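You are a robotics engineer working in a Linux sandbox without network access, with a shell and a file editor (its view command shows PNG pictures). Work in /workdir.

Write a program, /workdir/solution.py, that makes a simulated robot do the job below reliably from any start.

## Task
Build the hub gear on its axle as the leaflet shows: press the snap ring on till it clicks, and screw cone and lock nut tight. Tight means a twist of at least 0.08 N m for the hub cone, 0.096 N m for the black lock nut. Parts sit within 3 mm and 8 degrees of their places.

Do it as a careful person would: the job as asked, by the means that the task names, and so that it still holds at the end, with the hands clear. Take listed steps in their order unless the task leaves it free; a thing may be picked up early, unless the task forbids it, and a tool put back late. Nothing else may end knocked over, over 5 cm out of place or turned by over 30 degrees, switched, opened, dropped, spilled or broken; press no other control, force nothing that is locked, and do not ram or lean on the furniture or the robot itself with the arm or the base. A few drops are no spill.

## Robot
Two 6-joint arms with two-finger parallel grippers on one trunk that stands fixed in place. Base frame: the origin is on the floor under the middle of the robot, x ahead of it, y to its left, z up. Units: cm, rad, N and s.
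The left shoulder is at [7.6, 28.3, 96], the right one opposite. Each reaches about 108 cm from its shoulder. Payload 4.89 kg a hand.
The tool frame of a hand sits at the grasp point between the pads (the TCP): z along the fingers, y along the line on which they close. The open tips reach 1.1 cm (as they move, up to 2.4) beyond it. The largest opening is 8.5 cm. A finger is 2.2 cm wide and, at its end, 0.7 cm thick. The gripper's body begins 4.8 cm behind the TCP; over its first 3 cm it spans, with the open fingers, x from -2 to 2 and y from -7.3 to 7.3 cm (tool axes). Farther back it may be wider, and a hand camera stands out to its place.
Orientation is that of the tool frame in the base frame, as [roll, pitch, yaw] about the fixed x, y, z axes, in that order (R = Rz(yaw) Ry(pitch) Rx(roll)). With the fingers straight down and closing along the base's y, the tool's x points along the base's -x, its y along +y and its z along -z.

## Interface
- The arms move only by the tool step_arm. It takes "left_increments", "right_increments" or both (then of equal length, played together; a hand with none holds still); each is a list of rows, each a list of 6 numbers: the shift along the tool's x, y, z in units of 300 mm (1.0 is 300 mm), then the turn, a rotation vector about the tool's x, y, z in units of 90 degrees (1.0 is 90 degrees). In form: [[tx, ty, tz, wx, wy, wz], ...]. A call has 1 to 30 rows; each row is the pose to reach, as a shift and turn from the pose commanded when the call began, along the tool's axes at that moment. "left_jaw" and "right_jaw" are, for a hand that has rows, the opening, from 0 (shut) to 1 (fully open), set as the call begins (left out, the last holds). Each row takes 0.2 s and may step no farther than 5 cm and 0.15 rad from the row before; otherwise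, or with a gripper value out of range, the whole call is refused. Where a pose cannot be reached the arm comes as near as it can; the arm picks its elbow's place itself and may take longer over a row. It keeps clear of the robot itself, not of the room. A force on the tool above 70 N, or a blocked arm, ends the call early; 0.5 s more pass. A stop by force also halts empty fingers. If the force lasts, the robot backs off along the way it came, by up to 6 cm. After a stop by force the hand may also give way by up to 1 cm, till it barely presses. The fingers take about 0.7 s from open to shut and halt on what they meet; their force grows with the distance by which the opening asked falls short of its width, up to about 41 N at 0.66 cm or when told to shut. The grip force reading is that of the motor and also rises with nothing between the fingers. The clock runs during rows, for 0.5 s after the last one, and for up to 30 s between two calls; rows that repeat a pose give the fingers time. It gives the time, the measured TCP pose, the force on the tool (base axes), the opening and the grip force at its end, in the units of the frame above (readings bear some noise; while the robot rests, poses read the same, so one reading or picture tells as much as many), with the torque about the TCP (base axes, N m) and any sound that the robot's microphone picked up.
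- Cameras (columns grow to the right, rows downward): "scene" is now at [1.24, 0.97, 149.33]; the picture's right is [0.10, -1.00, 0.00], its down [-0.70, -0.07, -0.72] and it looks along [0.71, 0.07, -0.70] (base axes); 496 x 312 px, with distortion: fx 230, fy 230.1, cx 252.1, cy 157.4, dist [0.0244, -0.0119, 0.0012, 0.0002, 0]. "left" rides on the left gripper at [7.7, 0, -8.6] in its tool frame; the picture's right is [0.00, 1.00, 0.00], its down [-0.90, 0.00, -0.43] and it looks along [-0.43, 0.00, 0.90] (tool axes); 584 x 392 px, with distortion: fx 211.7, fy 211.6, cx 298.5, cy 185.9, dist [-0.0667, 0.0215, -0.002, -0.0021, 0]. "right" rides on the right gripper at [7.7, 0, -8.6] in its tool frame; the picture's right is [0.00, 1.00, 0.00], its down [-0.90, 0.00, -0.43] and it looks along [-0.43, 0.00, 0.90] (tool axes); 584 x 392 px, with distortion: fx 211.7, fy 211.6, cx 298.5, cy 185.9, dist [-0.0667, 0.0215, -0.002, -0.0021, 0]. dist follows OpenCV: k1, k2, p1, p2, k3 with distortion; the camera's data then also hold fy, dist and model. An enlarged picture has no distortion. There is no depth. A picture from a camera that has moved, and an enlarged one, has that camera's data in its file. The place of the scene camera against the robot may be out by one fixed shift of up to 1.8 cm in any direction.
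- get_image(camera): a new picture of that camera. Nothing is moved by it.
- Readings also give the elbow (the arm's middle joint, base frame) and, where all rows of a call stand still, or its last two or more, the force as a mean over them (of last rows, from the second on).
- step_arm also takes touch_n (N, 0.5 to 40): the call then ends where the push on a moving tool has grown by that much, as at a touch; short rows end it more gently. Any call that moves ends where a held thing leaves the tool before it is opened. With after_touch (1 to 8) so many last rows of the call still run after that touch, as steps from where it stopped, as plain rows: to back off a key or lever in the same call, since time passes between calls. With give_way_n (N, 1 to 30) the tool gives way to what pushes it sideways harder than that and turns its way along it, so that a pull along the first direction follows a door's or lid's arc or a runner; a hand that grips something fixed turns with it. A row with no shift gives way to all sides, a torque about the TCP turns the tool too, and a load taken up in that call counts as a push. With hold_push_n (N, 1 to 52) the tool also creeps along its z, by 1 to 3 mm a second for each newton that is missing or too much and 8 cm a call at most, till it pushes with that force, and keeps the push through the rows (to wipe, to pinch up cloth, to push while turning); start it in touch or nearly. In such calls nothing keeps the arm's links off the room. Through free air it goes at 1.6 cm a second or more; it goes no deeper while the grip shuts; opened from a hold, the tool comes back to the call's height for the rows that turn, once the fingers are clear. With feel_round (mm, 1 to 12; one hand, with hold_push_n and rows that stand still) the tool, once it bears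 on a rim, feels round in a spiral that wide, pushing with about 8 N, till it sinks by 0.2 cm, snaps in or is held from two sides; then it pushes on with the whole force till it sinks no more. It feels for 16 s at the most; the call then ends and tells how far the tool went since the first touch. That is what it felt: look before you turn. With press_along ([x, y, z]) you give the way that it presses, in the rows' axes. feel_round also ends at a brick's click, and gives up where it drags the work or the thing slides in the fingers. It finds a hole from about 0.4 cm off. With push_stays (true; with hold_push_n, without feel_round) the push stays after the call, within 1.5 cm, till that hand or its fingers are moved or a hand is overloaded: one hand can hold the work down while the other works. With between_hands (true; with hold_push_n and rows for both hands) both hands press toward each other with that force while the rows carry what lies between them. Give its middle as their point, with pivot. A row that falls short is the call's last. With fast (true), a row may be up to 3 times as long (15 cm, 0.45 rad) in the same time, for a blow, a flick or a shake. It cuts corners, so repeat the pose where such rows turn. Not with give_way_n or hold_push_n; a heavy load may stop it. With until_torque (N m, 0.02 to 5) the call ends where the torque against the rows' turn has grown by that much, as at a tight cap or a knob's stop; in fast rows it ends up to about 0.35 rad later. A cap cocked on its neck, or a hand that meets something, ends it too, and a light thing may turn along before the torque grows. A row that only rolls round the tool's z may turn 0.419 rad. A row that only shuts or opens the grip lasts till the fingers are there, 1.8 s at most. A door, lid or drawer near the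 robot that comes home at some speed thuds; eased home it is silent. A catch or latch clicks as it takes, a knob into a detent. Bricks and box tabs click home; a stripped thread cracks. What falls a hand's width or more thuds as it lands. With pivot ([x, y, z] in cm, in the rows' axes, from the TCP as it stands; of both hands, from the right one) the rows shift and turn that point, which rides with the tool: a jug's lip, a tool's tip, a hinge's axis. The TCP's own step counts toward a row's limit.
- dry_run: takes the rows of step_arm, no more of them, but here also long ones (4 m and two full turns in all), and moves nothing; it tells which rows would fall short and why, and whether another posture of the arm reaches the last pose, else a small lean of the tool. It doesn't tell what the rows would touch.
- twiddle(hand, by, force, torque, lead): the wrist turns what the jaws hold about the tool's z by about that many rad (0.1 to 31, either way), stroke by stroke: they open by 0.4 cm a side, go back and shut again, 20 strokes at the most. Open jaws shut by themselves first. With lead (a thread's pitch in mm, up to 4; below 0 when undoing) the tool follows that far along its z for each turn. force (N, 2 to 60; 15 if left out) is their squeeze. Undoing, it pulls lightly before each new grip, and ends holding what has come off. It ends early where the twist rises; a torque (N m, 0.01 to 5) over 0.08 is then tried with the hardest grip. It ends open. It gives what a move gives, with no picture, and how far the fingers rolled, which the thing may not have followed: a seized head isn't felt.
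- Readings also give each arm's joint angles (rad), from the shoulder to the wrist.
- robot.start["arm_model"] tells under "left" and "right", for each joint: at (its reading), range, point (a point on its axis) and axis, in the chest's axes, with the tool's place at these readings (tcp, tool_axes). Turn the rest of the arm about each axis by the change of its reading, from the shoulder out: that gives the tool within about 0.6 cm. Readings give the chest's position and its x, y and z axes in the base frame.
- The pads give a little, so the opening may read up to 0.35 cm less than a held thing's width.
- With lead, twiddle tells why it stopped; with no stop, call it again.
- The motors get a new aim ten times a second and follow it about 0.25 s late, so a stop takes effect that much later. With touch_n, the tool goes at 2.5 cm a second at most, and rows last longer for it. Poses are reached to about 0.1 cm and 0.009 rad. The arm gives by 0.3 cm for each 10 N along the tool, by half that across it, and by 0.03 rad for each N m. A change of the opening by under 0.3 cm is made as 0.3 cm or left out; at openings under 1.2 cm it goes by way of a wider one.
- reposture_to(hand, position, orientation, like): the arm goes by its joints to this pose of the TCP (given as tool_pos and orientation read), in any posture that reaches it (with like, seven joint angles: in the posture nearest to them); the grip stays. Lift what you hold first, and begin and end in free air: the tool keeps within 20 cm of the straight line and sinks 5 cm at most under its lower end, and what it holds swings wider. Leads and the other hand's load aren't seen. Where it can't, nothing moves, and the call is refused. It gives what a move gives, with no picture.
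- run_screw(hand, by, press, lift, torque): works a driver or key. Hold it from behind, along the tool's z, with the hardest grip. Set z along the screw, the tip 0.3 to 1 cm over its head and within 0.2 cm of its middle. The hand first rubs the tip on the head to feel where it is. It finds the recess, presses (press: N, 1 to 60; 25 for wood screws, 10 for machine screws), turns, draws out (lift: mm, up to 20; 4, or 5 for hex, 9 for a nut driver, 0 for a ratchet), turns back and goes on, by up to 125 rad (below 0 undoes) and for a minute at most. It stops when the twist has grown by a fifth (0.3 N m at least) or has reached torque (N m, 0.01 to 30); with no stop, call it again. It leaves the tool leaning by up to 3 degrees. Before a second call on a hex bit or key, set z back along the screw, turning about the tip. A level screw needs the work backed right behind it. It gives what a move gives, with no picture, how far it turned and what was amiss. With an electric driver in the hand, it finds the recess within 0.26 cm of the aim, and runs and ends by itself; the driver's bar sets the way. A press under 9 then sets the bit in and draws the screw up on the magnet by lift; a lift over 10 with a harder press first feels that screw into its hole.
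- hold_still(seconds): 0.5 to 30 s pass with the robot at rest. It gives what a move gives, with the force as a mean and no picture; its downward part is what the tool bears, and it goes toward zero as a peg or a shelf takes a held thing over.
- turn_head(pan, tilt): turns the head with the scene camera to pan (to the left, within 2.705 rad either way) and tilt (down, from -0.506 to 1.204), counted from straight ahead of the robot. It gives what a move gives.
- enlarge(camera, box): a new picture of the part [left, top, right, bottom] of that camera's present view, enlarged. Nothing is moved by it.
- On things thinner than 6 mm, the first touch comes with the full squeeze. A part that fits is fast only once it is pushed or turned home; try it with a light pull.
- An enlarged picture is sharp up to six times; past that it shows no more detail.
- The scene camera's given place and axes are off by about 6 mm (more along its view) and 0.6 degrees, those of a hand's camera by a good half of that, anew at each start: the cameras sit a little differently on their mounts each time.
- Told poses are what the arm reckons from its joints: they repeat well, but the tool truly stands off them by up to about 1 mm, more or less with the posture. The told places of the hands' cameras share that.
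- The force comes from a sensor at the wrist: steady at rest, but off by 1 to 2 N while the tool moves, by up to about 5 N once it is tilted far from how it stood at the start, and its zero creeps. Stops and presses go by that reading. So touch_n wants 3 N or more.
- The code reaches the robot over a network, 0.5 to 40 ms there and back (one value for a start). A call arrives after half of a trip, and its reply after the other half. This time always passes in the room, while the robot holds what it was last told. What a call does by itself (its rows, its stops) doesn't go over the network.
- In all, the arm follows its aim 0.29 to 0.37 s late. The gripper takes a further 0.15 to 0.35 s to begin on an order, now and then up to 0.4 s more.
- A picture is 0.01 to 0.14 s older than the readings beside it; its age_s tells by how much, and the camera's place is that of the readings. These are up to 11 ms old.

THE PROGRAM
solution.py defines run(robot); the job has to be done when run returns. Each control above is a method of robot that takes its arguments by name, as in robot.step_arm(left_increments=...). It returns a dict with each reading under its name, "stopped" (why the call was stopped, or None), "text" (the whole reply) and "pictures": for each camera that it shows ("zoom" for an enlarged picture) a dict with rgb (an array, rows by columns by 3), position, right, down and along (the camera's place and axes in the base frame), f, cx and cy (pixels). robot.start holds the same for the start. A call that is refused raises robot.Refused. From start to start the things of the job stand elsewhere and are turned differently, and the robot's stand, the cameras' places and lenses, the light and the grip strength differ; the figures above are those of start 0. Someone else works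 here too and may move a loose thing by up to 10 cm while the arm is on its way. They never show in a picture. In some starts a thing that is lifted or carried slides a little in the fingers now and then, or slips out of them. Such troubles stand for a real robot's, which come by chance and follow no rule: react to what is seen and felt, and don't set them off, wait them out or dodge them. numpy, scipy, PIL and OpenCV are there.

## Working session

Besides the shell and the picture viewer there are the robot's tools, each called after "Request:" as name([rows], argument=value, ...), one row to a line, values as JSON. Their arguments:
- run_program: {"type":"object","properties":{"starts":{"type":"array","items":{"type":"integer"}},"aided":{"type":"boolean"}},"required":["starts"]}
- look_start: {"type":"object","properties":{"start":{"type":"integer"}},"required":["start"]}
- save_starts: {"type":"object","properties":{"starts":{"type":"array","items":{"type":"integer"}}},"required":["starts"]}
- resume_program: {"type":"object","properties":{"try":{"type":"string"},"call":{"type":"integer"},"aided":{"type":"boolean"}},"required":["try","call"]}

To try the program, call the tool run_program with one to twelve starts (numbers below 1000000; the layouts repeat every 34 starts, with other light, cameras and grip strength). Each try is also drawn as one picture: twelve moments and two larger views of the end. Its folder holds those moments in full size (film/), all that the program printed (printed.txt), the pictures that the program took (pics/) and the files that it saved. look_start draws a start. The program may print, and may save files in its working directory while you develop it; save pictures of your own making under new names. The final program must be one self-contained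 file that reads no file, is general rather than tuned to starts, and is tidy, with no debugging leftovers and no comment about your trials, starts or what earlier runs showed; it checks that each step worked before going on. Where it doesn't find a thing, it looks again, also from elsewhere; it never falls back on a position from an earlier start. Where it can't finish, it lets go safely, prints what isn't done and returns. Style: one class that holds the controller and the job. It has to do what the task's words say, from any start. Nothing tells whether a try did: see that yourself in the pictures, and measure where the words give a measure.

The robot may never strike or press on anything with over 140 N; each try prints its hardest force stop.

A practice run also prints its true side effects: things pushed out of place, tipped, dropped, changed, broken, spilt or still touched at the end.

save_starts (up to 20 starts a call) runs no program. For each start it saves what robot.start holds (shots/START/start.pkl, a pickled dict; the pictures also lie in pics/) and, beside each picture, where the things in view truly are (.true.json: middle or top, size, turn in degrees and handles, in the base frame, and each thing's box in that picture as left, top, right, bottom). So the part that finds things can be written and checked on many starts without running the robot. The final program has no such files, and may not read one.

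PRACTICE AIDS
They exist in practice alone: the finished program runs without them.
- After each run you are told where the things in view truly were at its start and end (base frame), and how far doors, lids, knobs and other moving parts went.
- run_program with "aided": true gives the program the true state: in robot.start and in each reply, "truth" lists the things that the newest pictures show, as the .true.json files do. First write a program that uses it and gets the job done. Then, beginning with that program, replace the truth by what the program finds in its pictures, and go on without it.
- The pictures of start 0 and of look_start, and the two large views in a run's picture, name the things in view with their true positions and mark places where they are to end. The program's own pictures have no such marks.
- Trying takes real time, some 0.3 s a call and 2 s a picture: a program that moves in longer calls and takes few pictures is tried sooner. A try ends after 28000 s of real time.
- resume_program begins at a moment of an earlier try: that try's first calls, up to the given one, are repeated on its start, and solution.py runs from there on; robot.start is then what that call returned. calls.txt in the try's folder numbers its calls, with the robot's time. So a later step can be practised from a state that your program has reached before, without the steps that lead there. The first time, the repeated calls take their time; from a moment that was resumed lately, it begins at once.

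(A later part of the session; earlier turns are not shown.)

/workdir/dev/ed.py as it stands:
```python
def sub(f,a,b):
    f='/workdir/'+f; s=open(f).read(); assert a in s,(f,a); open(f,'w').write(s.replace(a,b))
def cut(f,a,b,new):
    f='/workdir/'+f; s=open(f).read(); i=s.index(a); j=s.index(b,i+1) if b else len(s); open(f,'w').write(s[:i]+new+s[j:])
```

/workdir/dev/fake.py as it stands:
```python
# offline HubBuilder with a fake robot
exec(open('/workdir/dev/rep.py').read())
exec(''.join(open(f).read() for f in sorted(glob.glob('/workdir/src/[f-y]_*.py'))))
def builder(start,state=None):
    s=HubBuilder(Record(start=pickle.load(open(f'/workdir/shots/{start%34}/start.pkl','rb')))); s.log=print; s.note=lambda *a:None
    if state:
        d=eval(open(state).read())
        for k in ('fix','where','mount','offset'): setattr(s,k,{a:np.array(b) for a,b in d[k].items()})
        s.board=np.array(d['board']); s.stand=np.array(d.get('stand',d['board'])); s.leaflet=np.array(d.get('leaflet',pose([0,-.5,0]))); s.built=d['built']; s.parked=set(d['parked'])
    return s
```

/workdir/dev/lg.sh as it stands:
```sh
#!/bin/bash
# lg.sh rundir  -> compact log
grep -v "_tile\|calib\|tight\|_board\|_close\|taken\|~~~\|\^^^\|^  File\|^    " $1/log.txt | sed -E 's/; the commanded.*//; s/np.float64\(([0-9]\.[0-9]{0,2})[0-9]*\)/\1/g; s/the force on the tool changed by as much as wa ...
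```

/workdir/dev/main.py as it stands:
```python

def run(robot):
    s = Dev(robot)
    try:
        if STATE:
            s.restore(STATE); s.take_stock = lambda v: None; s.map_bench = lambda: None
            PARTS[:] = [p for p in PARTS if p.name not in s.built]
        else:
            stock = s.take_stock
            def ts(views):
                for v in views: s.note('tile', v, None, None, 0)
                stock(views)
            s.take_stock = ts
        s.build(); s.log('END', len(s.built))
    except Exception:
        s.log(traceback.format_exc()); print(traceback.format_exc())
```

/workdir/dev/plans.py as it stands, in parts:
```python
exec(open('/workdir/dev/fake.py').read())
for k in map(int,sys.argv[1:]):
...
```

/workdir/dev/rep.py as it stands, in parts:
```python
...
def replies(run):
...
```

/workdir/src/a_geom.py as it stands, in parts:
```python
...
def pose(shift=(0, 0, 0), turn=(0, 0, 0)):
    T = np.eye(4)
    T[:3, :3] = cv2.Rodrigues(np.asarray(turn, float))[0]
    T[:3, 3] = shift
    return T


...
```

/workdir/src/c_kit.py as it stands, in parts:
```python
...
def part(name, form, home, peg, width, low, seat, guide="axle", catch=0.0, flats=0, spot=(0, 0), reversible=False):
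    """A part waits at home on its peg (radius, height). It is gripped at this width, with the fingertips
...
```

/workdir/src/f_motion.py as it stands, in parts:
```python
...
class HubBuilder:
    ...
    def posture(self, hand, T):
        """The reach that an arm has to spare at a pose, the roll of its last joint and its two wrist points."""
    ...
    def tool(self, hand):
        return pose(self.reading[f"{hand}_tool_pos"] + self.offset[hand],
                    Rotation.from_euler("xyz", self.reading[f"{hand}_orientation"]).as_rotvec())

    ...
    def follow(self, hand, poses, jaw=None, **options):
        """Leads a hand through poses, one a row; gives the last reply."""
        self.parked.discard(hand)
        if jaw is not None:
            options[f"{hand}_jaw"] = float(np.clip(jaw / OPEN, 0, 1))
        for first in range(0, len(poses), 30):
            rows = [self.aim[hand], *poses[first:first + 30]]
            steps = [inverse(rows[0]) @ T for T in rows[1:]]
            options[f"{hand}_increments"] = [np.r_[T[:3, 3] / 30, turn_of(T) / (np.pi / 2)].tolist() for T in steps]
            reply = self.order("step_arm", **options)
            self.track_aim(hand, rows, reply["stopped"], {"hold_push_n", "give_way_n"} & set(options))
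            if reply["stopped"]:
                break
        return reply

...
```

Request:
run_program(starts=[0,1,2,6,8,10,12,14,15,16,17,18], aided=true)

```text
start 0: the program ran to its end; ended at 431 s after 213 calls; force stops 0; side effects: none; picture: runs/017_start0/film.png
truly, at the start (base frame, cm): planet carrier middle [75.9, 4.6, 76.6], turned 98.0 degrees; sun gear middle [89.9, 19.4, 76.1], turned -90.0 degrees; planet gear middle [75.5, 10.4, 76.1], turned -90.0 degrees; planet gear middle [75.5, 15.4, 76.1], turned -90.0 degrees; planet gear middle [75.5, 20.4, 76.1], turned -90.0 degrees; planet gear middle [75.4, 25.4, 76.1], turned -90.0 degrees; carrier plate middle [81.9, 12.4, 76.4], turned -90.0 degrees; gear ring middle [83.7, 31.7, 76.3], turned 12.0 degrees; clutch middle [82.5, 19.7, 76.2], turned -90.0 degrees; clutch spring middle [69.8, 27.9, 74.7], turned 31.0 degrees; spring collar middle [78.1, 30.7, 76.2], turned -90.0 degrees; ball ring middle [89.0, -8.1, 75.9], turned -90.0 degrees; ball cage middle [89.3, -16.9, 76.3], turned -90.0 degrees; driver middle [95.3, -28.6, 75.7], turned 64.0 degrees; hub sprocket middle [78.8, -9.3, 76.1], turned -90.0 degrees; lock washer middle [74.4, -20.7, 76.2], turned -90.0 degrees
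truly, at the end (base frame, cm): planet carrier middle [85.7, 2.3, 80.8], turned 88.0 degrees; sun gear middle [85.7, 2.3, 81.0], turned -114.0 degrees; planet gear middle [86.9, 3.3, 81.0], turned -47.0 degrees; planet gear middle [84.6, 3.4, 81.0], turned -115.0 degrees; planet gear middle [84.5, 1.1, 81.0], turned -47.0 degrees; planet gear middle [86.8, 1.1, 81.0], turned 44.0 degrees; carrier plate middle [81.9, 12.4, 76.4], turned -90.0 degrees; gear ring middle [83.7, 31.7, 76.3], turned 12.0 degrees; clutch middle [82.5, 19.7, 76.2], turned -90.0 degrees; clutch spring middle [69.8, 27.9, 74.7], turned 31.0 degrees; spring collar middle [78.1, 30.7, 76.2], turned -90.0 degrees; ball ring middle [89.0, -8.1, 75.9], turned -90.0 degrees; ball cage middle [89.3, -16.9, 76.3], turned -90.0 degrees; driver middle [95.3, -28.6, 75.7], turned 64.0 degrees; hub sprocket middle [78.8, -9.3, 76.1], turned -90.0 degrees; lock washer middle [74.4, -20.7, 76.2], turned -90.0 degrees
planet gear 4: the left hand did not get where it was sent
planet gear 4: the left hand did not get where it was sent
planet gear 4: the left hand did not get where it was sent
planet gear 4: the left hand did not get where it was sent
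planet gear 4: the left hand did not get where it was sent
planet gear 4: the left hand did not get where it was sent
Stopped: the planet gear 4 could not be fitted. Not done: planet gear 4, carrier plate, gear ring, clutch, clutch spring, spring collar, ball ring, ball cage, driver, hub sprocket, snap ring, hub cone, lock washer, lock nut.

start 1: the program ran to its end; ended at 485 s after 226 calls; force stops 0; side effects: hg ring is still touched; picture: runs/017_start1/film.png
truly, at the start (base frame, cm): planet carrier middle [89.3, 3.6, 76.6], turned -100.0 degrees; sun gear middle [91.1, 9.7, 76.1], turned -100.0 degrees; planet gear middle [75.3, 3.3, 76.1], turned -100.0 degrees; planet gear middle [76.2, 8.2, 76.1], turned -100.0 degrees; planet gear middle [77.1, 13.1, 76.1], turned -100.0 degrees; planet gear middle [77.9, 18.0, 76.1], turned -100.0 degrees; carrier plate middle [82.0, 4.1, 76.4], turned -100.0 degrees; gear ring middle [97.8, 18.7, 75.9], turned -162.0 degrees; clutch middle [83.8, 11.2, 76.2], turned -100.0 degrees; clutch spring middle [76.4, -3.2, 75.9], turned -100.0 degrees; spring collar middle [81.5, 22.8, 76.2], turned -100.0 degrees; ball ring middle [85.4, -17.3, 75.9], turned -100.0 degrees; ball cage middle [84.2, -26.0, 76.3], turned -100.0 degrees; driver middle [87.6, -37.4, 75.9], turned -73.0 degrees; hub sprocket middle [75.1, -16.7, 76.1], turned -100.0 degrees; lock washer middle [68.9, -27.1, 76.2], turned -100.0 degrees
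truly, at the end (base frame, cm): planet carrier middle [84.0, -6.5, 80.8], turned -101.0 degrees; sun gear middle [84.0, -6.5, 81.0], turned -121.0 degrees; planet gear middle [85.3, -5.6, 81.0], turned -100.0 degrees; planet gear middle [83.2, -5.2, 81.0], turned -169.0 degrees; planet gear middle [82.7, -7.4, 81.0], turned -79.0 degrees; planet gear middle [84.9, -7.8, 81.0], turned 168.0 degrees; carrier plate middle [84.0, -6.5, 81.9], turned -101.0 degrees; gear ring middle [97.9, 19.0, 79.4], turned -162.0 degrees; clutch middle [83.8, 11.2, 76.2], turned -100.0 degrees; clutch spring middle [76.4, -3.2, 75.9], turned -100.0 degrees; spring collar middle [81.5, 22.8, 76.2], turned -100.0 degrees; ball ring middle [85.4, -17.3, 75.9], turned -100.0 degrees; ball cage middle [84.2, -26.0, 76.3], turned -100.0 degrees; driver middle [87.6, -37.4, 75.9], turned -73.0 degrees; hub sprocket middle [75.1, -16.7, 76.1], turned -100.0 degrees; lock washer middle [68.9, -27.1, 76.2], turned -100.0 degrees
planet gear 1: the right hand did not get where it was sent
Traceback (most recent call last):
  File "solution.py", line 1692, in run
    s.build(); s.log('END', len(s.built))
    ~~~~~~~^^
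  File "solution.py", line 1612, in build
    self.persist(self.mount_part, part)
    ~~~~~~~~~~~~^^^^^^^^^^^^^^^^^^^^^^^
  File "solution.py", line 1600, in persist
    return step(part, again)
  File "solution.py", line 1486, in mount_part
    seat = self.fit_on(plan.hand, plan.seat)
  File "solution.py", line 1392, in fit_on
    ledges = [top] * (part.form.tubes[0, 0] < 0.6 and not part.seat[:2, 3].any()) + [part.catch] * bool(part.catch)
             ~~~~~~^~~~~~~~~~~~~~~~~~~~~~~~~~~~~~~~~~~~~~~~~~~~~~~~~~~~~~~~~~~~~~
TypeError: can't multiply sequence by non-int of type 'numpy.bool'

start 2: the program ran to its end; ended at 527 s after 265 calls; force stops 0; side effects: hg ring is still touched; picture: runs/017_start2/film.png
truly, at the start (base frame, cm): planet carrier middle [84.5, 21.7, 76.6], turned -81.0 degrees; sun gear middle [84.2, 28.0, 76.1], turned -81.0 degrees; planet gear middle [71.4, 16.8, 76.1], turned -81.0 degrees; planet gear middle [70.6, 21.7, 76.1], turned -81.0 degrees; planet gear middle [69.8, 26.7, 76.1], turned -81.0 degrees; planet gear middle [69.0, 31.6, 76.1], turned -81.0 degrees; carrier plate middle [77.4, 19.8, 76.4], turned -81.0 degrees; gear ring middle [85.3, 40.0, 76.3], turned -38.0 degrees; clutch middle [76.8, 27.1, 76.2], turned -81.0 degrees; clutch spring middle [78.7, 31.1, 75.9], turned -143.0 degrees; spring collar middle [70.8, 37.3, 76.2], turned -81.0 degrees; ball ring middle [87.6, 0.7, 75.9], turned -81.0 degrees; ball cage middle [89.3, -8.0, 76.3], turned -81.0 degrees; driver middle [96.3, -14.4, 75.7], turned -107.0 degrees; hub sprocket middle [77.7, -2.1, 76.1], turned -81.0 degrees; lock washer middle [75.2, -14.0, 76.2], turned -81.0 degrees
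truly, at the end (base frame, cm): planet carrier middle [82.8, 10.4, 80.8], turned -84.0 degrees; sun gear middle [82.8, 10.4, 81.0], turned -103.0 degrees; planet gear middle [83.8, 11.6, 81.0], turned -38.0 degrees; planet gear middle [81.5, 11.4, 81.0], turned -105.0 degrees; planet gear middle [81.8, 9.2, 81.0], turned -18.0 degrees; planet gear middle [84.0, 9.4, 81.0], turned -128.0 degrees; carrier plate middle [82.8, 10.4, 81.9], turned -82.0 degrees; gear ring middle [85.4, 40.0, 79.8], turned -38.0 degrees; clutch middle [76.8, 27.1, 76.2], turned -81.0 degrees; clutch spring middle [78.7, 31.1, 75.9], turned -143.0 degrees; spring collar middle [70.8, 37.3, 76.2], turned -81.0 degrees; ball ring middle [87.6, 0.7, 75.9], turned -81.0 degrees; ball cage middle [89.3, -8.0, 76.3], turned -81.0 degrees; driver middle [96.3, -14.4, 75.7], turned -107.0 degrees; hub sprocket middle [77.7, -2.1, 76.1], turned -81.0 degrees; lock washer middle [75.2, -14.0, 76.2], turned -81.0 degrees
planet gear 1: the left hand did not get where it was sent
planet gear 1: the left hand did not get where it was sent
Traceback (most recent call last):
  File "solution.py", line 1692, in run
    s.build(); s.log('END', len(s.built))
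    ~~~~~~~^^
  File "solution.py", line 1612, in build
    self.persist(self.mount_part, part)
    ~~~~~~~~~~~~^^^^^^^^^^^^^^^^^^^^^^^
  File "solution.py", line 1600, in persist
    return step(part, again)
  File "solution.py", line 1486, in mount_part
    seat = self.fit_on(plan.hand, plan.seat)
  File "solution.py", line 1392, in fit_on
    ledges = [top] * (part.form.tubes[0, 0] < 0.6 and not part.seat[:2, 3].any()) + [part.catch] * bool(part.catch)
             ~~~~~~^~~~~~~~~~~~~~~~~~~~~~~~~~~~~~~~~~~~~~~~~~~~~~~~~~~~~~~~~~~~~~
TypeError: can't multiply sequence by non-int of type 'numpy.bool'

start 6: the program ran to its end; ended at 460 s after 218 calls; force stops 0; side effects: hg ring is still touched; picture: runs/017_start6/film.png
truly, at the start (base frame, cm): planet carrier middle [93.1, 27.2, 76.6], turned -85.0 degrees; sun gear middle [93.2, 33.5, 76.1], turned -85.0 degrees; planet gear middle [79.7, 23.3, 76.1], turned -85.0 degrees; planet gear middle [79.2, 28.2, 76.1], turned -85.0 degrees; planet gear middle [78.8, 33.2, 76.1], turned -85.0 degrees; planet gear middle [78.3, 38.2, 76.1], turned -85.0 degrees; carrier plate middle [85.9, 25.8, 76.4], turned -85.0 degrees; gear ring middle [91.0, 42.4, 76.3], turned -85.0 degrees; clutch middle [85.8, 33.2, 76.2], turned -85.0 degrees; clutch spring middle [96.6, 43.6, 74.7], turned 95.0 degrees; spring collar middle [80.5, 43.7, 76.2], turned -85.0 degrees; ball ring middle [94.7, 6.1, 75.9], turned -85.0 degrees; ball cage middle [95.8, -2.7, 76.3], turned -85.0 degrees; driver middle [100.2, -12.7, 76.3], turned -135.0 degrees; hub sprocket middle [84.7, 3.9, 76.1], turned -85.0 degrees; lock washer middle [81.3, -7.7, 76.2], turned -85.0 degrees
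truly, at the end (base frame, cm): planet carrier middle [90.6, 16.1, 80.8], turned -88.0 degrees; sun gear middle [90.6, 16.1, 81.0], turned -112.0 degrees; planet gear middle [91.6, 17.3, 81.0], turned -44.0 degrees; planet gear middle [89.4, 17.2, 81.0], turned -112.0 degrees; planet gear middle [89.5, 15.0, 81.0], turned -20.0 degrees; planet gear middle [91.7, 15.1, 81.0], turned -133.0 degrees; carrier plate middle [90.6, 16.1, 81.9], turned -86.0 degrees; gear ring middle [91.0, 42.4, 79.8], turned -85.0 degrees; clutch middle [85.8, 33.2, 76.2], turned -85.0 degrees; clutch spring middle [96.6, 43.6, 74.7], turned 95.0 degrees; spring collar middle [80.5, 43.7, 76.2], turned -85.0 degrees; ball ring middle [94.7, 6.1, 75.9], turned -85.0 degrees; ball cage middle [95.8, -2.7, 76.3], turned -85.0 degrees; driver middle [100.2, -12.7, 76.3], turned -135.0 degrees; hub sprocket middle [84.7, 3.9, 76.1], turned -85.0 degrees; lock washer middle [81.3, -7.7, 76.2], turned -85.0 degrees
planet gear 2: the left hand did not get where it was sent
Traceback (most recent call last):
  File "solution.py", line 1692, in run
    s.build(); s.log('END', len(s.built))
    ~~~~~~~^^
  File "solution.py", line 1612, in build
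    self.persist(self.mount_part, part)
    ~~~~~~~~~~~~^^^^^^^^^^^^^^^^^^^^^^^
  File "solution.py", line 1600, in persist
    return step(part, again)
  File "solution.py", line 1486, in mount_part
    seat = self.fit_on(plan.hand, plan.seat)
  File "solution.py", line 1392, in fit_on
    ledges = [top] * (part.form.tubes[0, 0] < 0.6 and not part.seat[:2, 3].any()) + [part.catch] * bool(part.catch)
             ~~~~~~^~~~~~~~~~~~~~~~~~~~~~~~~~~~~~~~~~~~~~~~~~~~~~~~~~~~~~~~~~~~~~
TypeError: can't multiply sequence by non-int of type 'numpy.bool'

start 8: the program ran to its end; ended at 485 s after 222 calls; force stops 0; side effects: hg ring is still touched; picture: runs/017_start8/film.png
truly, at the start (base frame, cm): planet carrier middle [87.8, -6.0, 76.6], turned -98.0 degrees; sun gear middle [89.3, 0.2, 76.1], turned -98.0 degrees; planet gear middle [73.8, -6.7, 76.1], turned -98.0 degrees; planet gear middle [74.5, -1.8, 76.1], turned -98.0 degrees; planet gear middle [75.2, 3.2, 76.1], turned -98.0 degrees; planet gear middle [75.9, 8.1, 76.1], turned -98.0 degrees; carrier plate middle [80.4, -5.7, 76.4], turned -98.0 degrees; gear ring middle [95.2, 8.8, 76.0], turned -107.0 degrees; clutch middle [82.0, 1.5, 76.2], turned -98.0 degrees; clutch spring middle [87.7, 6.3, 75.9], turned -104.0 degrees; spring collar middle [79.3, 13.0, 76.2], turned -98.0 degrees; ball ring middle [70.5, -15.7, 75.9], turned 76.0 degrees; ball cage middle [83.6, -35.7, 76.3], turned -98.0 degrees; driver middle [89.2, -48.1, 75.2], turned 30.0 degrees; hub sprocket middle [74.2, -26.7, 76.1], turned -98.0 degrees; lock washer middle [68.3, -37.3, 76.2], turned -98.0 degrees
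truly, at the end (base frame, cm): planet carrier middle [82.8, -16.2, 80.8], turned -96.0 degrees; sun gear middle [82.8, -16.2, 81.0], turned -120.0 degrees; planet gear middle [84.1, -15.2, 81.0], turned -95.0 degrees; planet gear middle [81.8, -15.0, 81.0], turned -148.0 degrees; planet gear middle [81.6, -17.2, 81.0], turned -74.0 degrees; planet gear middle [83.8, -17.4, 81.0], turned -7.0 degrees; carrier plate middle [82.8, -16.2, 81.9], turned -97.0 degrees; gear ring middle [95.7, 9.4, 79.3], turned -107.0 degrees; clutch middle [82.0, 1.5, 76.2], turned -98.0 degrees; clutch spring middle [87.7, 6.3, 75.9], turned -104.0 degrees; spring collar middle [79.3, 13.0, 76.2], turned -98.0 degrees; ball ring middle [70.5, -15.7, 75.9], turned 76.0 degrees; ball cage middle [83.6, -35.7, 76.3], turned -98.0 degrees; driver middle [89.2, -48.1, 75.2], turned 30.0 degrees; hub sprocket middle [74.2, -26.7, 76.1], turned -98.0 degrees; lock washer middle [68.3, -37.3, 76.2], turned -98.0 degrees
Traceback (most recent call last):
  File "solution.py", line 1692, in run
    s.build(); s.log('END', len(s.built))
    ~~~~~~~^^
  File "solution.py", line 1612, in build
    self.persist(self.mount_part, part)
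    ~~~~~~~~~~~~^^^^^^^^^^^^^^^^^^^^^^^
  File "solution.py", line 1600, in persist
    return step(part, again)
  File "solution.py", line 1486, in mount_part
    seat = self.fit_on(plan.hand, plan.seat)
  File "solution.py", line 1392, in fit_on
    ledges = [top] * (part.form.tubes[0, 0] < 0.6 and not part.seat[:2, 3].any()) + [part.catch] * bool(part.catch)
             ~~~~~~^~~~~~~~~~~~~~~~~~~~~~~~~~~~~~~~~~~~~~~~~~~~~~~~~~~~~~~~~~~~~~
TypeError: can't multiply sequence by non-int of type 'numpy.bool'

start 10: the program ran to its end; ended at 466 s after 217 calls; force stops 0; side effects: hg ring is still touched; picture: runs/017_start10/film.png
truly, at the start (base frame, cm): planet carrier middle [87.8, 20.7, 76.6], turned -85.0 degrees; sun gear middle [87.9, 27.1, 76.1], turned -85.0 degrees; planet gear middle [74.3, 16.9, 76.1], turned -85.0 degrees; planet gear middle [73.9, 21.8, 76.1], turned -85.0 degrees; planet gear middle [73.5, 26.8, 76.1], turned -85.0 degrees; planet gear middle [73.0, 31.8, 76.1], turned -85.0 degrees; carrier plate middle [80.5, 19.4, 76.4], turned -85.0 degrees; gear ring middle [92.5, 37.5, 75.8], turned -157.0 degrees; clutch middle [80.5, 26.7, 76.2], turned -85.0 degrees; clutch spring middle [72.2, 41.4, 74.7], turned 103.0 degrees; spring collar middle [75.3, 37.3, 76.2], turned -85.0 degrees; ball ring middle [99.6, -19.5, 74.7], turned -165.0 degrees; ball cage middle [90.4, -9.1, 76.3], turned -85.0 degrees; driver middle [90.8, -17.5, 76.3], turned -85.0 degrees; hub sprocket middle [79.2, -2.5, 76.1], turned -85.0 degrees; lock washer middle [75.8, -14.1, 76.2], turned -85.0 degrees
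truly, at the end (base frame, cm): planet carrier middle [85.2, 9.6, 80.8], turned -90.0 degrees; sun gear middle [85.2, 9.7, 81.0], turned -109.0 degrees; planet gear middle [86.3, 10.7, 81.0], turned -45.0 degrees; planet gear middle [84.1, 10.7, 81.0], turned -113.0 degrees; planet gear middle [84.1, 8.5, 81.0], turned -23.0 degrees; planet gear middle [86.3, 8.5, 81.0], turned -134.0 degrees; carrier plate middle [85.2, 9.6, 81.9], turned -89.0 degrees; gear ring middle [92.7, 38.0, 79.2], turned -157.0 degrees; clutch middle [80.5, 26.7, 76.2], turned -85.0 degrees; clutch spring middle [72.2, 41.4, 74.7], turned 103.0 degrees; spring collar middle [75.3, 37.3, 76.2], turned -85.0 degrees; ball ring middle [99.6, -19.5, 74.7], turned -165.0 degrees; ball cage middle [90.4, -9.1, 76.3], turned -85.0 degrees; driver middle [90.8, -17.5, 76.3], turned -85.0 degrees; hub sprocket middle [79.2, -2.5, 76.1], turned -85.0 degrees; lock washer middle [75.8, -14.1, 76.2], turned -85.0 degrees
Traceback (most recent call last):
  File "solution.py", line 1692, in run
    s.build(); s.log('END', len(s.built))
    ~~~~~~~^^
  File "solution.py", line 1612, in build
    self.persist(self.mount_part, part)
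    ~~~~~~~~~~~~^^^^^^^^^^^^^^^^^^^^^^^
  File "solution.py", line 1600, in persist
    return step(part, again)
  File "solution.py", line 1486, in mount_part
    seat = self.fit_on(plan.hand, plan.seat)
  File "solution.py", line 1392, in fit_on
    ledges = [top] * (part.form.tubes[0, 0] < 0.6 and not part.seat[:2, 3].any()) + [part.catch] * bool(part.catch)
             ~~~~~~^~~~~~~~~~~~~~~~~~~~~~~~~~~~~~~~~~~~~~~~~~~~~~~~~~~~~~~~~~~~~~
TypeError: can't multiply sequence by non-int of type 'numpy.bool'

start 12: the program ran to its end; ended at 477 s after 220 calls; force stops 0; side effects: hg ring is still touched; picture: runs/017_start12/film.png
truly, at the start (base frame, cm): planet carrier middle [81.0, -4.0, 76.6], turned -103.0 degrees; sun gear middle [83.1, 2.0, 76.1], turned -103.0 degrees; planet gear middle [67.0, -3.4, 76.1], turned -103.0 degrees; planet gear middle [68.1, 1.4, 76.1], turned -103.0 degrees; planet gear middle [69.3, 6.3, 76.1], turned -103.0 degrees; planet gear middle [70.4, 11.2, 76.1], turned -103.0 degrees; carrier plate middle [73.7, -3.0, 76.4], turned -103.0 degrees; gear ring middle [93.2, 12.6, 75.1], turned -74.0 degrees; clutch middle [75.9, 4.0, 76.2], turned -103.0 degrees; clutch spring middle [73.0, 20.1, 74.7], turned -144.0 degrees; spring collar middle [74.3, 15.7, 76.2], turned -103.0 degrees; ball ring middle [75.8, -24.5, 75.9], turned -103.0 degrees; ball cage middle [74.1, -33.2, 76.3], turned -103.0 degrees; driver middle [76.5, -45.4, 75.9], turned -97.0 degrees; hub sprocket middle [65.6, -23.4, 76.1], turned -103.0 degrees; lock washer middle [58.7, -33.3, 76.2], turned -103.0 degrees
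truly, at the end (base frame, cm): planet carrier middle [75.1, -13.6, 80.8], turned -104.0 degrees; planet gear middle [76.5, -12.8, 81.0], turned -104.0 degrees; planet gear middle [74.3, -12.3, 81.0], turned -172.0 degrees; planet gear middle [73.8, -14.5, 81.0], turned -104.0 degrees; planet gear middle [75.9, -15.0, 81.0], turned -14.0 degrees; carrier plate middle [75.1, -13.7, 81.9], turned -104.0 degrees; gear ring middle [93.2, 12.5, 78.6], turned -75.0 degrees; clutch middle [76.0, 4.0, 76.2], turned -103.0 degrees; clutch spring middle [73.0, 20.1, 74.7], turned -144.0 degrees; spring collar middle [74.3, 15.7, 76.2], turned -103.0 degrees; ball ring middle [75.8, -24.5, 75.9], turned -103.0 degrees; ball cage middle [74.1, -33.2, 76.3], turned -103.0 degrees; driver middle [76.5, -45.4, 75.9], turned -97.0 degrees; hub sprocket middle [65.6, -23.4, 76.1], turned -103.0 degrees; lock washer middle [58.7, -33.3, 76.2], turned -103.0 degrees; snap ring middle [65.2, -32.8, 76.2], turned -103.0 degrees
Traceback (most recent call last):
  File "solution.py", line 1692, in run
    s.build(); s.log('END', len(s.built))
    ~~~~~~~^^
  File "solution.py", line 1612, in build
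    self.persist(self.mount_part, part)
    ~~~~~~~~~~~~^^^^^^^^^^^^^^^^^^^^^^^
  File "solution.py", line 1600, in persist
    return step(part, again)
  File "solution.py", line 1486, in mount_part
    seat = self.fit_on(plan.hand, plan.seat)
  File "solution.py", line 1392, in fit_on
    ledges = [top] * (part.form.tubes[0, 0] < 0.6 and not part.seat[:2, 3].any()) + [part.catch] * bool(part.catch)
             ~~~~~~^~~~~~~~~~~~~~~~~~~~~~~~~~~~~~~~~~~~~~~~~~~~~~~~~~~~~~~~~~~~~~
TypeError: can't multiply sequence by non-int of type 'numpy.bool'

start 14: the program ran to its end; ended at 538 s after 228 calls; force stops 0; side effects: hg ring is still touched; picture: runs/017_start14/film.png
truly, at the start (base frame, cm): planet carrier middle [95.1, 24.5, 76.6], turned -84.0 degrees; sun gear middle [95.2, 30.8, 76.1], turned -84.0 degrees; planet gear middle [81.7, 20.5, 76.1], turned -84.0 degrees; planet gear middle [81.2, 25.4, 76.1], turned -84.0 degrees; planet gear middle [80.7, 30.4, 76.1], turned -84.0 degrees; planet gear middle [80.3, 35.4, 76.1], turned -84.0 degrees; carrier plate middle [87.9, 23.1, 76.4], turned -84.0 degrees; gear ring middle [100.3, 45.3, 75.1], turned 171.0 degrees; clutch middle [87.8, 30.4, 76.2], turned -84.0 degrees; clutch spring middle [78.6, 24.0, 75.9], turned 101.0 degrees; spring collar middle [82.4, 40.9, 76.2], turned -84.0 degrees; ball ring middle [81.0, 12.1, 75.9], turned 166.0 degrees; ball cage middle [98.1, -5.4, 76.3], turned -84.0 degrees; driver middle [106.5, -14.5, 75.2], turned 35.0 degrees; hub sprocket middle [86.9, 1.2, 76.1], turned -84.0 degrees; lock washer middle [83.6, -10.5, 76.2], turned -84.0 degrees
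truly, at the end (base frame, cm): planet carrier middle [92.7, 13.4, 80.8], turned -88.0 degrees; sun gear middle [92.7, 13.4, 81.0], turned -110.0 degrees; planet gear middle [93.7, 14.6, 81.0], turned 159.0 degrees; planet gear middle [91.5, 14.5, 81.0], turned -110.0 degrees; planet gear middle [91.6, 12.3, 81.0], turned -43.0 degrees; planet gear middle [93.8, 12.3, 81.0], turned 47.0 degrees; carrier plate middle [92.7, 13.4, 81.9], turned -88.0 degrees; gear ring middle [100.3, 45.3, 78.5], turned 171.0 degrees; clutch middle [87.8, 30.4, 76.2], turned -84.0 degrees; clutch spring middle [78.6, 24.0, 75.9], turned 101.0 degrees; spring collar middle [82.4, 40.9, 76.2], turned -84.0 degrees; ball ring middle [81.0, 12.1, 75.9], turned 166.0 degrees; driver middle [106.5, -14.5, 75.2], turned 35.0 degrees; hub sprocket middle [86.9, 1.2, 76.1], turned -84.0 degrees; lock washer middle [83.6, -10.5, 76.2], turned -84.0 degrees; snap ring middle [89.6, -7.9, 76.2], turned -84.0 degrees
planet gear 1: there is no free way for the left hand
Traceback (most recent call last):
  File "solution.py", line 1692, in run
    s.build(); s.log('END', len(s.built))
    ~~~~~~~^^
  File "solution.py", line 1612, in build
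    self.persist(self.mount_part, part)
    ~~~~~~~~~~~~^^^^^^^^^^^^^^^^^^^^^^^
  File "solution.py", line 1600, in persist
    return step(part, again)
  File "solution.py", line 1486, in mount_part
    seat = self.fit_on(plan.hand, plan.seat)
  File "solution.py", line 1392, in fit_on
    ledges = [top] * (part.form.tubes[0, 0] < 0.6 and not part.seat[:2, 3].any()) + [part.catch] * bool(part.catch)
             ~~~~~~^~~~~~~~~~~~~~~~~~~~~~~~~~~~~~~~~~~~~~~~~~~~~~~~~~~~~~~~~~~~~~
TypeError: can't multiply sequence by non-int of type 'numpy.bool'

start 15: the program ran to its end; ended at 450 s after 224 calls; force stops 0; side effects: hg ring is still touched; picture: runs/017_start15/film.png
truly, at the start (base frame, cm): planet carrier middle [84.4, 18.0, 76.6], turned -91.0 degrees; sun gear middle [85.2, 24.3, 76.1], turned -91.0 degrees; planet gear middle [70.7, 15.6, 76.1], turned -91.0 degrees; planet gear middle [70.8, 20.6, 76.1], turned -91.0 degrees; planet gear middle [70.9, 25.6, 76.1], turned -91.0 degrees; planet gear middle [71.0, 30.6, 76.1], turned -91.0 degrees; carrier plate middle [77.1, 17.4, 76.4], turned -91.0 degrees; gear ring middle [84.0, 33.3, 76.3], turned -91.0 degrees; clutch middle [77.8, 24.7, 76.2], turned -91.0 degrees; clutch spring middle [90.1, 31.1, 74.7], turned -167.0 degrees; spring collar middle [73.8, 35.8, 76.2], turned -91.0 degrees; ball ring middle [69.5, 5.2, 75.9], turned -75.0 degrees; ball cage middle [83.8, -12.0, 76.3], turned -91.0 degrees; driver middle [88.7, -20.5, 76.0], turned -109.0 degrees; hub sprocket middle [73.5, -4.2, 76.1], turned -91.0 degrees; lock washer middle [68.8, -15.4, 76.2], turned -91.0 degrees
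truly, at the end (base frame, cm): planet carrier middle [80.7, 7.3, 80.8], turned -94.0 degrees; sun gear middle [80.7, 7.3, 81.0], turned -114.0 degrees; planet gear middle [81.9, 8.3, 81.0], turned -48.0 degrees; planet gear middle [79.7, 8.4, 81.0], turned -117.0 degrees; planet gear middle [79.5, 6.2, 81.0], turned -27.0 degrees; planet gear middle [81.7, 6.1, 81.0], turned -138.0 degrees; carrier plate middle [80.7, 7.3, 81.9], turned -94.0 degrees; gear ring middle [84.0, 33.3, 79.8], turned -91.0 degrees; clutch middle [77.8, 24.7, 76.2], turned -91.0 degrees; clutch spring middle [90.1, 31.1, 74.7], turned -167.0 degrees; ball ring middle [69.5, 5.2, 75.9], turned -75.0 degrees; ball cage middle [83.8, -12.0, 76.3], turned -91.0 degrees; driver middle [88.8, -20.5, 76.0], turned -109.0 degrees; hub sprocket middle [73.5, -4.2, 76.1], turned -91.0 degrees; lock washer middle [68.8, -15.4, 76.2], turned -91.0 degrees; snap ring middle [75.1, -13.5, 76.2], turned -91.0 degrees
planet gear 2: there is no free way for the left hand
Traceback (most recent call last):
  File "solution.py", line 1692, in run
    s.build(); s.log('END', len(s.built))
    ~~~~~~~^^
  File "solution.py", line 1612, in build
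    self.persist(self.mount_part, part)
    ~~~~~~~~~~~~^^^^^^^^^^^^^^^^^^^^^^^
  File "solution.py", line 1600, in persist
    return step(part, again)
  File "solution.py", line 1486, in mount_part
    seat = self.fit_on(plan.hand, plan.seat)
  File "solution.py", line 1392, in fit_on
    ledges = [top] * (part.form.tubes[0, 0] < 0.6 and not part.seat[:2, 3].any()) + [part.catch] * bool(part.catch)
             ~~~~~~^~~~~~~~~~~~~~~~~~~~~~~~~~~~~~~~~~~~~~~~~~~~~~~~~~~~~~~~~~~~~~
TypeError: can't multiply sequence by non-int of type 'numpy.bool'

start 16: the program ran to its end; ended at 463 s after 219 calls; force stops 0; side effects: hg ring is still touched; picture: runs/017_start16/film.png
truly, at the start (base frame, cm): planet carrier middle [68.7, 14.8, 76.6], turned -24.0 degrees; sun gear middle [79.7, 32.2, 76.1], turned -80.0 degrees; planet gear middle [67.0, 20.9, 76.1], turned -80.0 degrees; planet gear middle [66.2, 25.8, 76.1], turned -80.0 degrees; planet gear middle [65.3, 30.7, 76.1], turned -80.0 degrees; planet gear middle [64.5, 35.6, 76.1], turned -80.0 degrees; carrier plate middle [73.0, 23.9, 76.4], turned -80.0 degrees; gear ring middle [79.9, 26.1, 76.3], turned -178.0 degrees; clutch middle [72.4, 31.2, 76.2], turned -80.0 degrees; clutch spring middle [62.3, 22.4, 74.7], turned -75.0 degrees; spring collar middle [66.2, 41.3, 76.2], turned -80.0 degrees; ball ring middle [83.4, 4.9, 75.9], turned -80.0 degrees; ball cage middle [85.2, -3.7, 76.3], turned -80.0 degrees; driver middle [86.3, -12.0, 76.3], turned -80.0 degrees; hub sprocket middle [73.5, 2.0, 76.1], turned -80.0 degrees; lock washer middle [71.1, -9.9, 76.2], turned -80.0 degrees
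truly, at the end (base frame, cm): planet carrier middle [78.4, 14.6, 80.8], turned 6.0 degrees; sun gear middle [78.5, 14.6, 81.0], turned -102.0 degrees; planet gear middle [77.2, 15.6, 81.0], turned -128.0 degrees; planet gear middle [77.4, 13.4, 81.0], turned -16.0 degrees; planet gear middle [79.7, 13.6, 81.0], turned -107.0 degrees; planet gear middle [79.4, 15.8, 81.0], turned 141.0 degrees; carrier plate middle [78.5, 14.6, 81.9], turned -84.0 degrees; gear ring middle [79.9, 26.2, 79.8], turned -178.0 degrees; clutch middle [72.4, 31.2, 76.2], turned -80.0 degrees; clutch spring middle [62.3, 22.4, 74.7], turned -75.0 degrees; spring collar middle [66.2, 41.3, 76.2], turned -80.0 degrees; ball ring middle [83.4, 4.9, 75.9], turned -80.0 degrees; ball cage middle [85.2, -3.7, 76.3], turned -80.0 degrees; driver middle [86.3, -12.0, 76.3], turned -80.0 degrees; hub sprocket middle [73.5, 2.0, 76.1], turned -80.0 degrees; lock washer middle [71.1, -9.9, 76.2], turned -80.0 degrees
Traceback (most recent call last):
  File "solution.py", line 1692, in run
    s.build(); s.log('END', len(s.built))
    ~~~~~~~^^
  File "solution.py", line 1612, in build
    self.persist(self.mount_part, part)
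    ~~~~~~~~~~~~^^^^^^^^^^^^^^^^^^^^^^^
  File "solution.py", line 1600, in persist
    return step(part, again)
  File "solution.py", line 1486, in mount_part
    seat = self.fit_on(plan.hand, plan.seat)
  File "solution.py", line 1392, in fit_on
    ledges = [top] * (part.form.tubes[0, 0] < 0.6 and not part.seat[:2, 3].any()) + [part.catch] * bool(part.catch)
             ~~~~~~^~~~~~~~~~~~~~~~~~~~~~~~~~~~~~~~~~~~~~~~~~~~~~~~~~~~~~~~~~~~~~
TypeError: can't multiply sequence by non-int of type 'numpy.bool'

start 17: the program ran to its end; ended at 470 s after 219 calls; force stops 0; side effects: hg ring is still touched; picture: runs/017_start17/film.png
truly, at the start (base frame, cm): planet carrier middle [78.0, 28.9, 76.7], turned -129.0 degrees; sun gear middle [84.6, 19.8, 76.1], turned -86.0 degrees; planet gear middle [70.8, 9.9, 76.1], turned -86.0 degrees; planet gear middle [70.5, 14.9, 76.1], turned -86.0 degrees; planet gear middle [70.2, 19.9, 76.1], turned -86.0 degrees; planet gear middle [69.8, 24.9, 76.1], turned -86.0 degrees; carrier plate middle [77.0, 12.3, 76.4], turned -86.0 degrees; gear ring middle [88.1, 30.3, 76.1], turned -155.0 degrees; clutch middle [77.2, 19.7, 76.2], turned -86.0 degrees; clutch spring middle [68.1, 29.4, 75.9], turned 156.0 degrees; spring collar middle [72.2, 30.4, 76.2], turned -86.0 degrees; ball ring middle [95.2, -24.9, 74.7], turned -155.0 degrees; ball cage middle [86.1, -16.5, 76.3], turned -86.0 degrees; driver middle [82.1, -27.0, 76.3], turned 78.0 degrees; hub sprocket middle [75.2, -9.5, 76.1], turned -86.0 degrees; lock washer middle [71.5, -21.1, 76.2], turned -86.0 degrees
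truly, at the end (base frame, cm): planet carrier middle [81.5, 2.5, 80.8], turned -176.0 degrees; sun gear middle [81.5, 2.5, 81.0], turned -109.0 degrees; planet gear middle [82.5, 3.6, 81.0], turned -41.0 degrees; planet gear middle [80.3, 3.5, 81.0], turned -108.0 degrees; planet gear middle [80.4, 1.3, 81.0], turned -19.0 degrees; planet gear middle [82.7, 1.4, 81.0], turned -131.0 degrees; carrier plate middle [81.5, 2.5, 81.9], turned -86.0 degrees; gear ring middle [88.2, 30.8, 79.6], turned -155.0 degrees; clutch middle [77.2, 19.7, 76.2], turned -86.0 degrees; clutch spring middle [68.1, 29.4, 75.9], turned 156.0 degrees; spring collar middle [72.2, 30.4, 76.2], turned -86.0 degrees; ball ring middle [95.2, -24.9, 74.7], turned -155.0 degrees; ball cage middle [86.1, -16.5, 76.3], turned -86.0 degrees; driver middle [82.1, -27.0, 76.3], turned 78.0 degrees; hub sprocket middle [75.2, -9.5, 76.1], turned -86.0 degrees; lock washer middle [71.5, -21.1, 76.2], turned -86.0 degrees
sun gear: the left hand did not get where it was sent
Traceback (most recent call last):
  File "solution.py", line 1692, in run
    s.build(); s.log('END', len(s.built))
    ~~~~~~~^^
  File "solution.py", line 1612, in build
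    self.persist(self.mount_part, part)
    ~~~~~~~~~~~~^^^^^^^^^^^^^^^^^^^^^^^
  File "solution.py", line 1600, in persist
    return step(part, again)
  File "solution.py", line 1486, in mount_part
    seat = self.fit_on(plan.hand, plan.seat)
  File "solution.py", line 1392, in fit_on
    ledges = [top] * (part.form.tubes[0, 0] < 0.6 and not part.seat[:2, 3].any()) + [part.catch] * bool(part.catch)
             ~~~~~~^~~~~~~~~~~~~~~~~~~~~~~~~~~~~~~~~~~~~~~~~~~~~~~~~~~~~~~~~~~~~~
TypeError: can't multiply sequence by non-int of type 'numpy.bool'

start 18: the program ran to its end; ended at 437 s after 215 calls; force stops 0; side effects: hg ring is still touched; picture: runs/017_start18/film.png
truly, at the start (base frame, cm): planet carrier middle [64.3, 0.0, 76.6], turned -89.0 degrees; sun gear middle [83.6, 15.2, 76.1], turned -96.0 degrees; planet gear middle [68.3, 7.6, 76.1], turned -96.0 degrees; planet gear middle [68.8, 12.6, 76.1], turned -96.0 degrees; planet gear middle [69.3, 17.6, 76.1], turned -96.0 degrees; planet gear middle [69.8, 22.6, 76.1], turned -96.0 degrees; carrier plate middle [74.9, 9.0, 76.4], turned -96.0 degrees; gear ring middle [83.1, 24.3, 76.3], turned -96.0 degrees; clutch middle [76.2, 16.2, 76.2], turned -96.0 degrees; clutch spring middle [91.9, 25.2, 74.7], turned 171.0 degrees; spring collar middle [73.0, 27.6, 76.2], turned -96.0 degrees; ball ring middle [79.8, -12.1, 75.9], turned -96.0 degrees; ball cage middle [79.3, -20.9, 76.3], turned -96.0 degrees; driver middle [82.4, -30.1, 76.3], turned -16.0 degrees; hub sprocket middle [69.6, -12.3, 76.1], turned -96.0 degrees; lock washer middle [64.1, -23.1, 76.2], turned -96.0 degrees
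truly, at the end (base frame, cm): planet carrier middle [77.7, -1.4, 80.8], turned -96.0 degrees; sun gear middle [77.7, -1.4, 81.0], turned -118.0 degrees; planet gear middle [78.9, -0.4, 81.0], turned -51.0 degrees; planet gear middle [76.6, -0.1, 81.0], turned -119.0 degrees; planet gear middle [76.4, -2.4, 81.0], turned -28.0 degrees; planet gear middle [78.7, -2.6, 81.0], turned -141.0 degrees; carrier plate middle [77.7, -1.4, 81.9], turned -96.0 degrees; gear ring middle [83.0, 24.3, 79.8], turned -96.0 degrees; clutch middle [76.2, 16.2, 76.2], turned -96.0 degrees; clutch spring middle [91.9, 25.2, 74.7], turned 171.0 degrees; spring collar middle [73.0, 27.6, 76.2], turned -96.0 degrees; ball ring middle [79.8, -12.1, 75.9], turned -96.0 degrees; ball cage middle [79.3, -20.9, 76.3], turned -96.0 degrees; driver middle [82.4, -30.1, 76.3], turned -16.0 degrees; hub sprocket middle [69.6, -12.3, 76.1], turned -96.0 degrees; lock washer middle [64.1, -23.1, 76.2], turned -96.0 degrees
Traceback (most recent call last):
  File "solution.py", line 1692, in run
    s.build(); s.log('END', len(s.built))
    ~~~~~~~^^
  File "solution.py", line 1612, in build
    self.persist(self.mount_part, part)
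    ~~~~~~~~~~~~^^^^^^^^^^^^^^^^^^^^^^^
  File "solution.py", line 1600, in persist
    return step(part, again)
  File "solution.py", line 1486, in mount_part
    seat = self.fit_on(plan.hand, plan.seat)
  File "solution.py", line 1392, in fit_on
    ledges = [top] * (part.form.tubes[0, 0] < 0.6 and not part.seat[:2, 3].any()) + [part.catch] * bool(part.catch)
             ~~~~~~^~~~~~~~~~~~~~~~~~~~~~~~~~~~~~~~~~~~~~~~~~~~~~~~~~~~~~~~~~~~~~
TypeError: can't multiply sequence by non-int of type 'numpy.bool'
```

```bash
cd /workdir && python3 - <<'E'
exec(open('/workdir/dev/ed.py').read())
sub('src/h_job.py','''        ledges = [top] * (part.form.tubes[0, 0] < 0.6 and not part.seat[:2, 3].any()) + [part.catch] * bool(part.catch)
''','''        on_axle = part.form.tubes[0, 0] < 0.6 and not part.seat[:2, 3].any()
        ledges = [height for height in (top * on_axle, part.catch) if height]
''')
sub('dev/main.py','; print(traceback.format_exc())','; print("CRASH")')
E
for k in 0 1 2 6 17 14 15; do echo "== $k"; dev/lg.sh runs/017_start$k 260 | uniq -f2 | grep -m1 -B4 TROUBLE; done
```

```text
== 0
176 068_held_planet_gear_4 0.77 [0.00 0.00 0.01] [-0.02 -0.21 -0.23] TRUE [-1.64 0.28] z [14.5 15.5] yaw 133 tilt 0
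177 069_guide_planet_carrier 0.69 [0.01 -0.01 0.00] 0.36
179 sunk 0.17 0.04 [1.68] [-0.00 -0.02] [-1.3 0.4 2.8] TRUE [1.05 -1.13] z [5.4 6.4] yaw 134 tilt 0
184 >> step_arm ['left hand out of reach, approached as far as the arm can: row 4 (row 4: joint 3 at its end (1 is at the shoulder); short by 3.2 cm and 0.0 rad)']
184 TROUBLE the left hand did not get where it was sent
== 1
127 pushed 1.67 [0.25 -0.00] [-0.2 0. 1.4] TRUE [1.41 1.07] z [6.9 7.9] yaw -0 tilt 1
128 052_stuck 0
130 sunk 0.04 0.04 [1.68] [-0.00 0.01] [0.2 0.6 0.3] TRUE [1.1 1.12] z [5.3 6.3] yaw -0 tilt 1
133 >> step_arm ['right hand out of reach, approached as far as the arm can: row 4 (row 4: joint 3 at its end (1 is at the shoulder); short by 2.8 cm and 0.0 rad)']
133 TROUBLE the right hand did not get where it was sent
== 2
116 down [-0.03 -0.05 -0.01] [-0.4 0.3 0. ]
117 grip 1.52 37.5 [-0.5 -0.1 0. ]
119 049_held_planet_gear_1 0.79 [0.00 -0.05 0.00] [-0.27 0.74 -0.27] TRUE [-10.15 8.04] z [3.9 4.9] yaw -0 tilt 0
120 >> step_arm ['stopped in row 9 (left hand): the held thing left the tool
120 TROUBLE the left hand did not get where it was sent
== 6
139 056_held_planet_gear_2 0.82 [0.01 0.00 0.01] [-0.25 -0.05 -0.28] TRUE [1.42 -0.68] z [14.5 15.5] yaw -25 tilt 0
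140 057_guide_planet_carrier 0.52 [-0.04 -0.01 0.00] -0.03
142 sunk 0.07 0.04 [1.68] [0.01 -0.02] [0.5 -0.1 0.7] TRUE [-1.03 1.05] z [5.4 6.4] yaw -25 tilt 0
145 >> step_arm ['left hand out of reach, approached as far as the arm can: row 4 (row 4: joint 3 at its end (1 is at the shoulder); short by 1.5 cm and 0.0 rad)']
145 TROUBLE the left hand did not get where it was sent
== 17
103 044_held_sun_gear 0.81 [0.01 -0.01 -0.01] [-0.54 -0.05 -0.43] TRUE [2.44 -1.68] z [14.5 15.5] yaw -23 tilt 0
104 045_guide_axle 0.86 [-0.02 -0.02 0.00] 0.0
106 sunk 1.51 1.54 [7.63] [0.03 -0.01] [1. 0.1 0. ] TRUE [-0.06 -0.02] z [6.8 7.8] yaw -23 tilt 1
109 >> step_arm ['left hand out of reach, approached as far as the arm can: row 4 (row 4: joint 3 at its end (1 is at the shoulder); short by 1.3 cm and 0.0 rad)']
109 TROUBLE the left hand did not get where it was sent
== 14
113 level/other 0.56 0.56 [-0.02 -0.02 0.07] 0.95
113 046_after_sun_gear 0.56 [-0.03 -0.02 0.06] [0. 0. -1.24] TRUE [0.04 0.03] z [5.3 6.3] yaw -24 tilt 0
113 STATE planet gear 1
113 PLAN planet gear 1 left lean 16 cost 1.6 drop 0.0 gap 0.41 spare 2.1
113 TROUBLE there is no free way for the left hand
== 15
130 level/other 0.49 0.52 [0.00 -0.03 0.04] 0.94
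130 052_after_planet_gear_1 0.49 [0.02 -0.02 0.04] [0. 0. -0.88] TRUE [1.29 0.92] z [5.3 6.3] yaw 43 tilt 0
130 STATE planet gear 2
130 PLAN planet gear 2 left lean 0 cost 0.4 drop 0.0 gap 0.41 spare 9.4
130 TROUBLE there is no free way for the left hand
```

```bash
cd /workdir && dev/lg.sh runs/017_start2 170 | uniq -f2 | sed -n '/^120 >>/,/STATE planet gear 2/p' | grep -v "level/\| down \| grip "; grep -h "held thing" runs/017_*/log.txt | cut -c1-300; cat > dev/t.py <<'E'
exec(open('/workdir/dev/fake.py').read())
for k,n,h in ((0,184,'left'),(1,133,'right'),(6,145,'left'),(17,109,'left')):
    R={d['n']:d for d in replies(f'runs/017_start{k}')}; s=builder(k)
    a=tool(R[n-1],h); m,r=R[n]['args'][h+'_increments']; b=a@pose(np.array(r[:3])*30,np.array(r[3:])*np.pi/2); c=tool(R[n],h)
    print(k,m,[(T[:3,3].round(1),T[:3,2].round(2),round(s.posture(h,T).spare,1),round(s.posture(h,T).roll,1)) for T in (a,b,c)])
E
python3 dev/t.py
```

```text
120 >> step_arm ['stopped in row 9 (left hand): the held thing left the tool
120 TROUBLE the left hand did not get where it was sent
128 050_find_planet_gear_1 0.04 [-9.67 7.52 -0.02] 0.0
140 candidate [-10.15 8.25] 0.59
146 053_find_planet_gear_1 0.83 [-10.18 8.14 0.42] 0.28
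146 PLAN planet gear 1 left lean 0 cost 0.2 drop 0.0 gap 0.38 spare 6.4
148 056_pre_planet_gear_1 0.87 [0.00 -0.00 0. ]
153 057_held_planet_gear_1 0.87 [-0.00 -0.00 -0.00] [-0.33 -0.06 -0.41] TRUE [-10.14 8.13] z [3.9 4.9] yaw -40 tilt 0
154 >> step_arm ['heard: thud', 'stopped in row 16 (left hand): the held thing left the tool
154 TROUBLE the left hand did not get where it was sent
162 058_find_planet_gear_1 0.61 [-5.69 5.30 0.03] 0.0
162 PLAN planet gear 1 left lean 0 cost 0.2 drop 0.0 gap 0.54 spare 6.4
164 061_pre_planet_gear_1 0.90 [0.00 -0.02 0. ]
169 062_held_planet_gear_1 0.82 [-0.00 -0.03 -0.02] [-0.13 0.75 0.18] TRUE [-5.55 5.25] z [3.6 4.6] yaw -3 tilt 0
171 063_held_planet_gear_1 0.88 [-0.01 0.02 -0.03] [-0.11 -1.07 -0.41] TRUE [1.17 1.1 ] z [14.5 15.5] yaw 43 tilt 1
172 064_guide_planet_carrier 0.61 [-0.03 -0.05 0.00] 0.56
174 sunk 0.03 0.04 [1.68] [0.02 0.01] [0.1 0.2 0.1] TRUE [1.15 1. ] z [5.3 6.3] yaw 43 tilt 0
180 065_after_planet_gear_1 0.79 [0.02 0.02 0.08] [0. 0. 0.09] TRUE [1.15 1. ] z [5.3 6.3] yaw 43 tilt 0
180 STATE planet gear 2
[120 250s 514r]    >> step_arm ['stopped in row 9 (left hand): the held thing left the tool; the commanded pose is now the measured one']
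[154 303s 559r]    >> step_arm ['heard: thud', 'stopped in row 16 (left hand): the held thing left the tool; the commanded pose is now the measured one']Traceback (most recent call last):
  File "/workdir/dev/t.py", line 4, in <module>
    a=tool(R[n-1],h); m,r=R[n]['args'][h+'_increments']; b=a@pose(np.array(r[:3])*30,np.array(r[3:])*np.pi/2); c=tool(R[n],h)
  File "<string>", line 13, in tool
KeyError: 'left_tool_pos'
```

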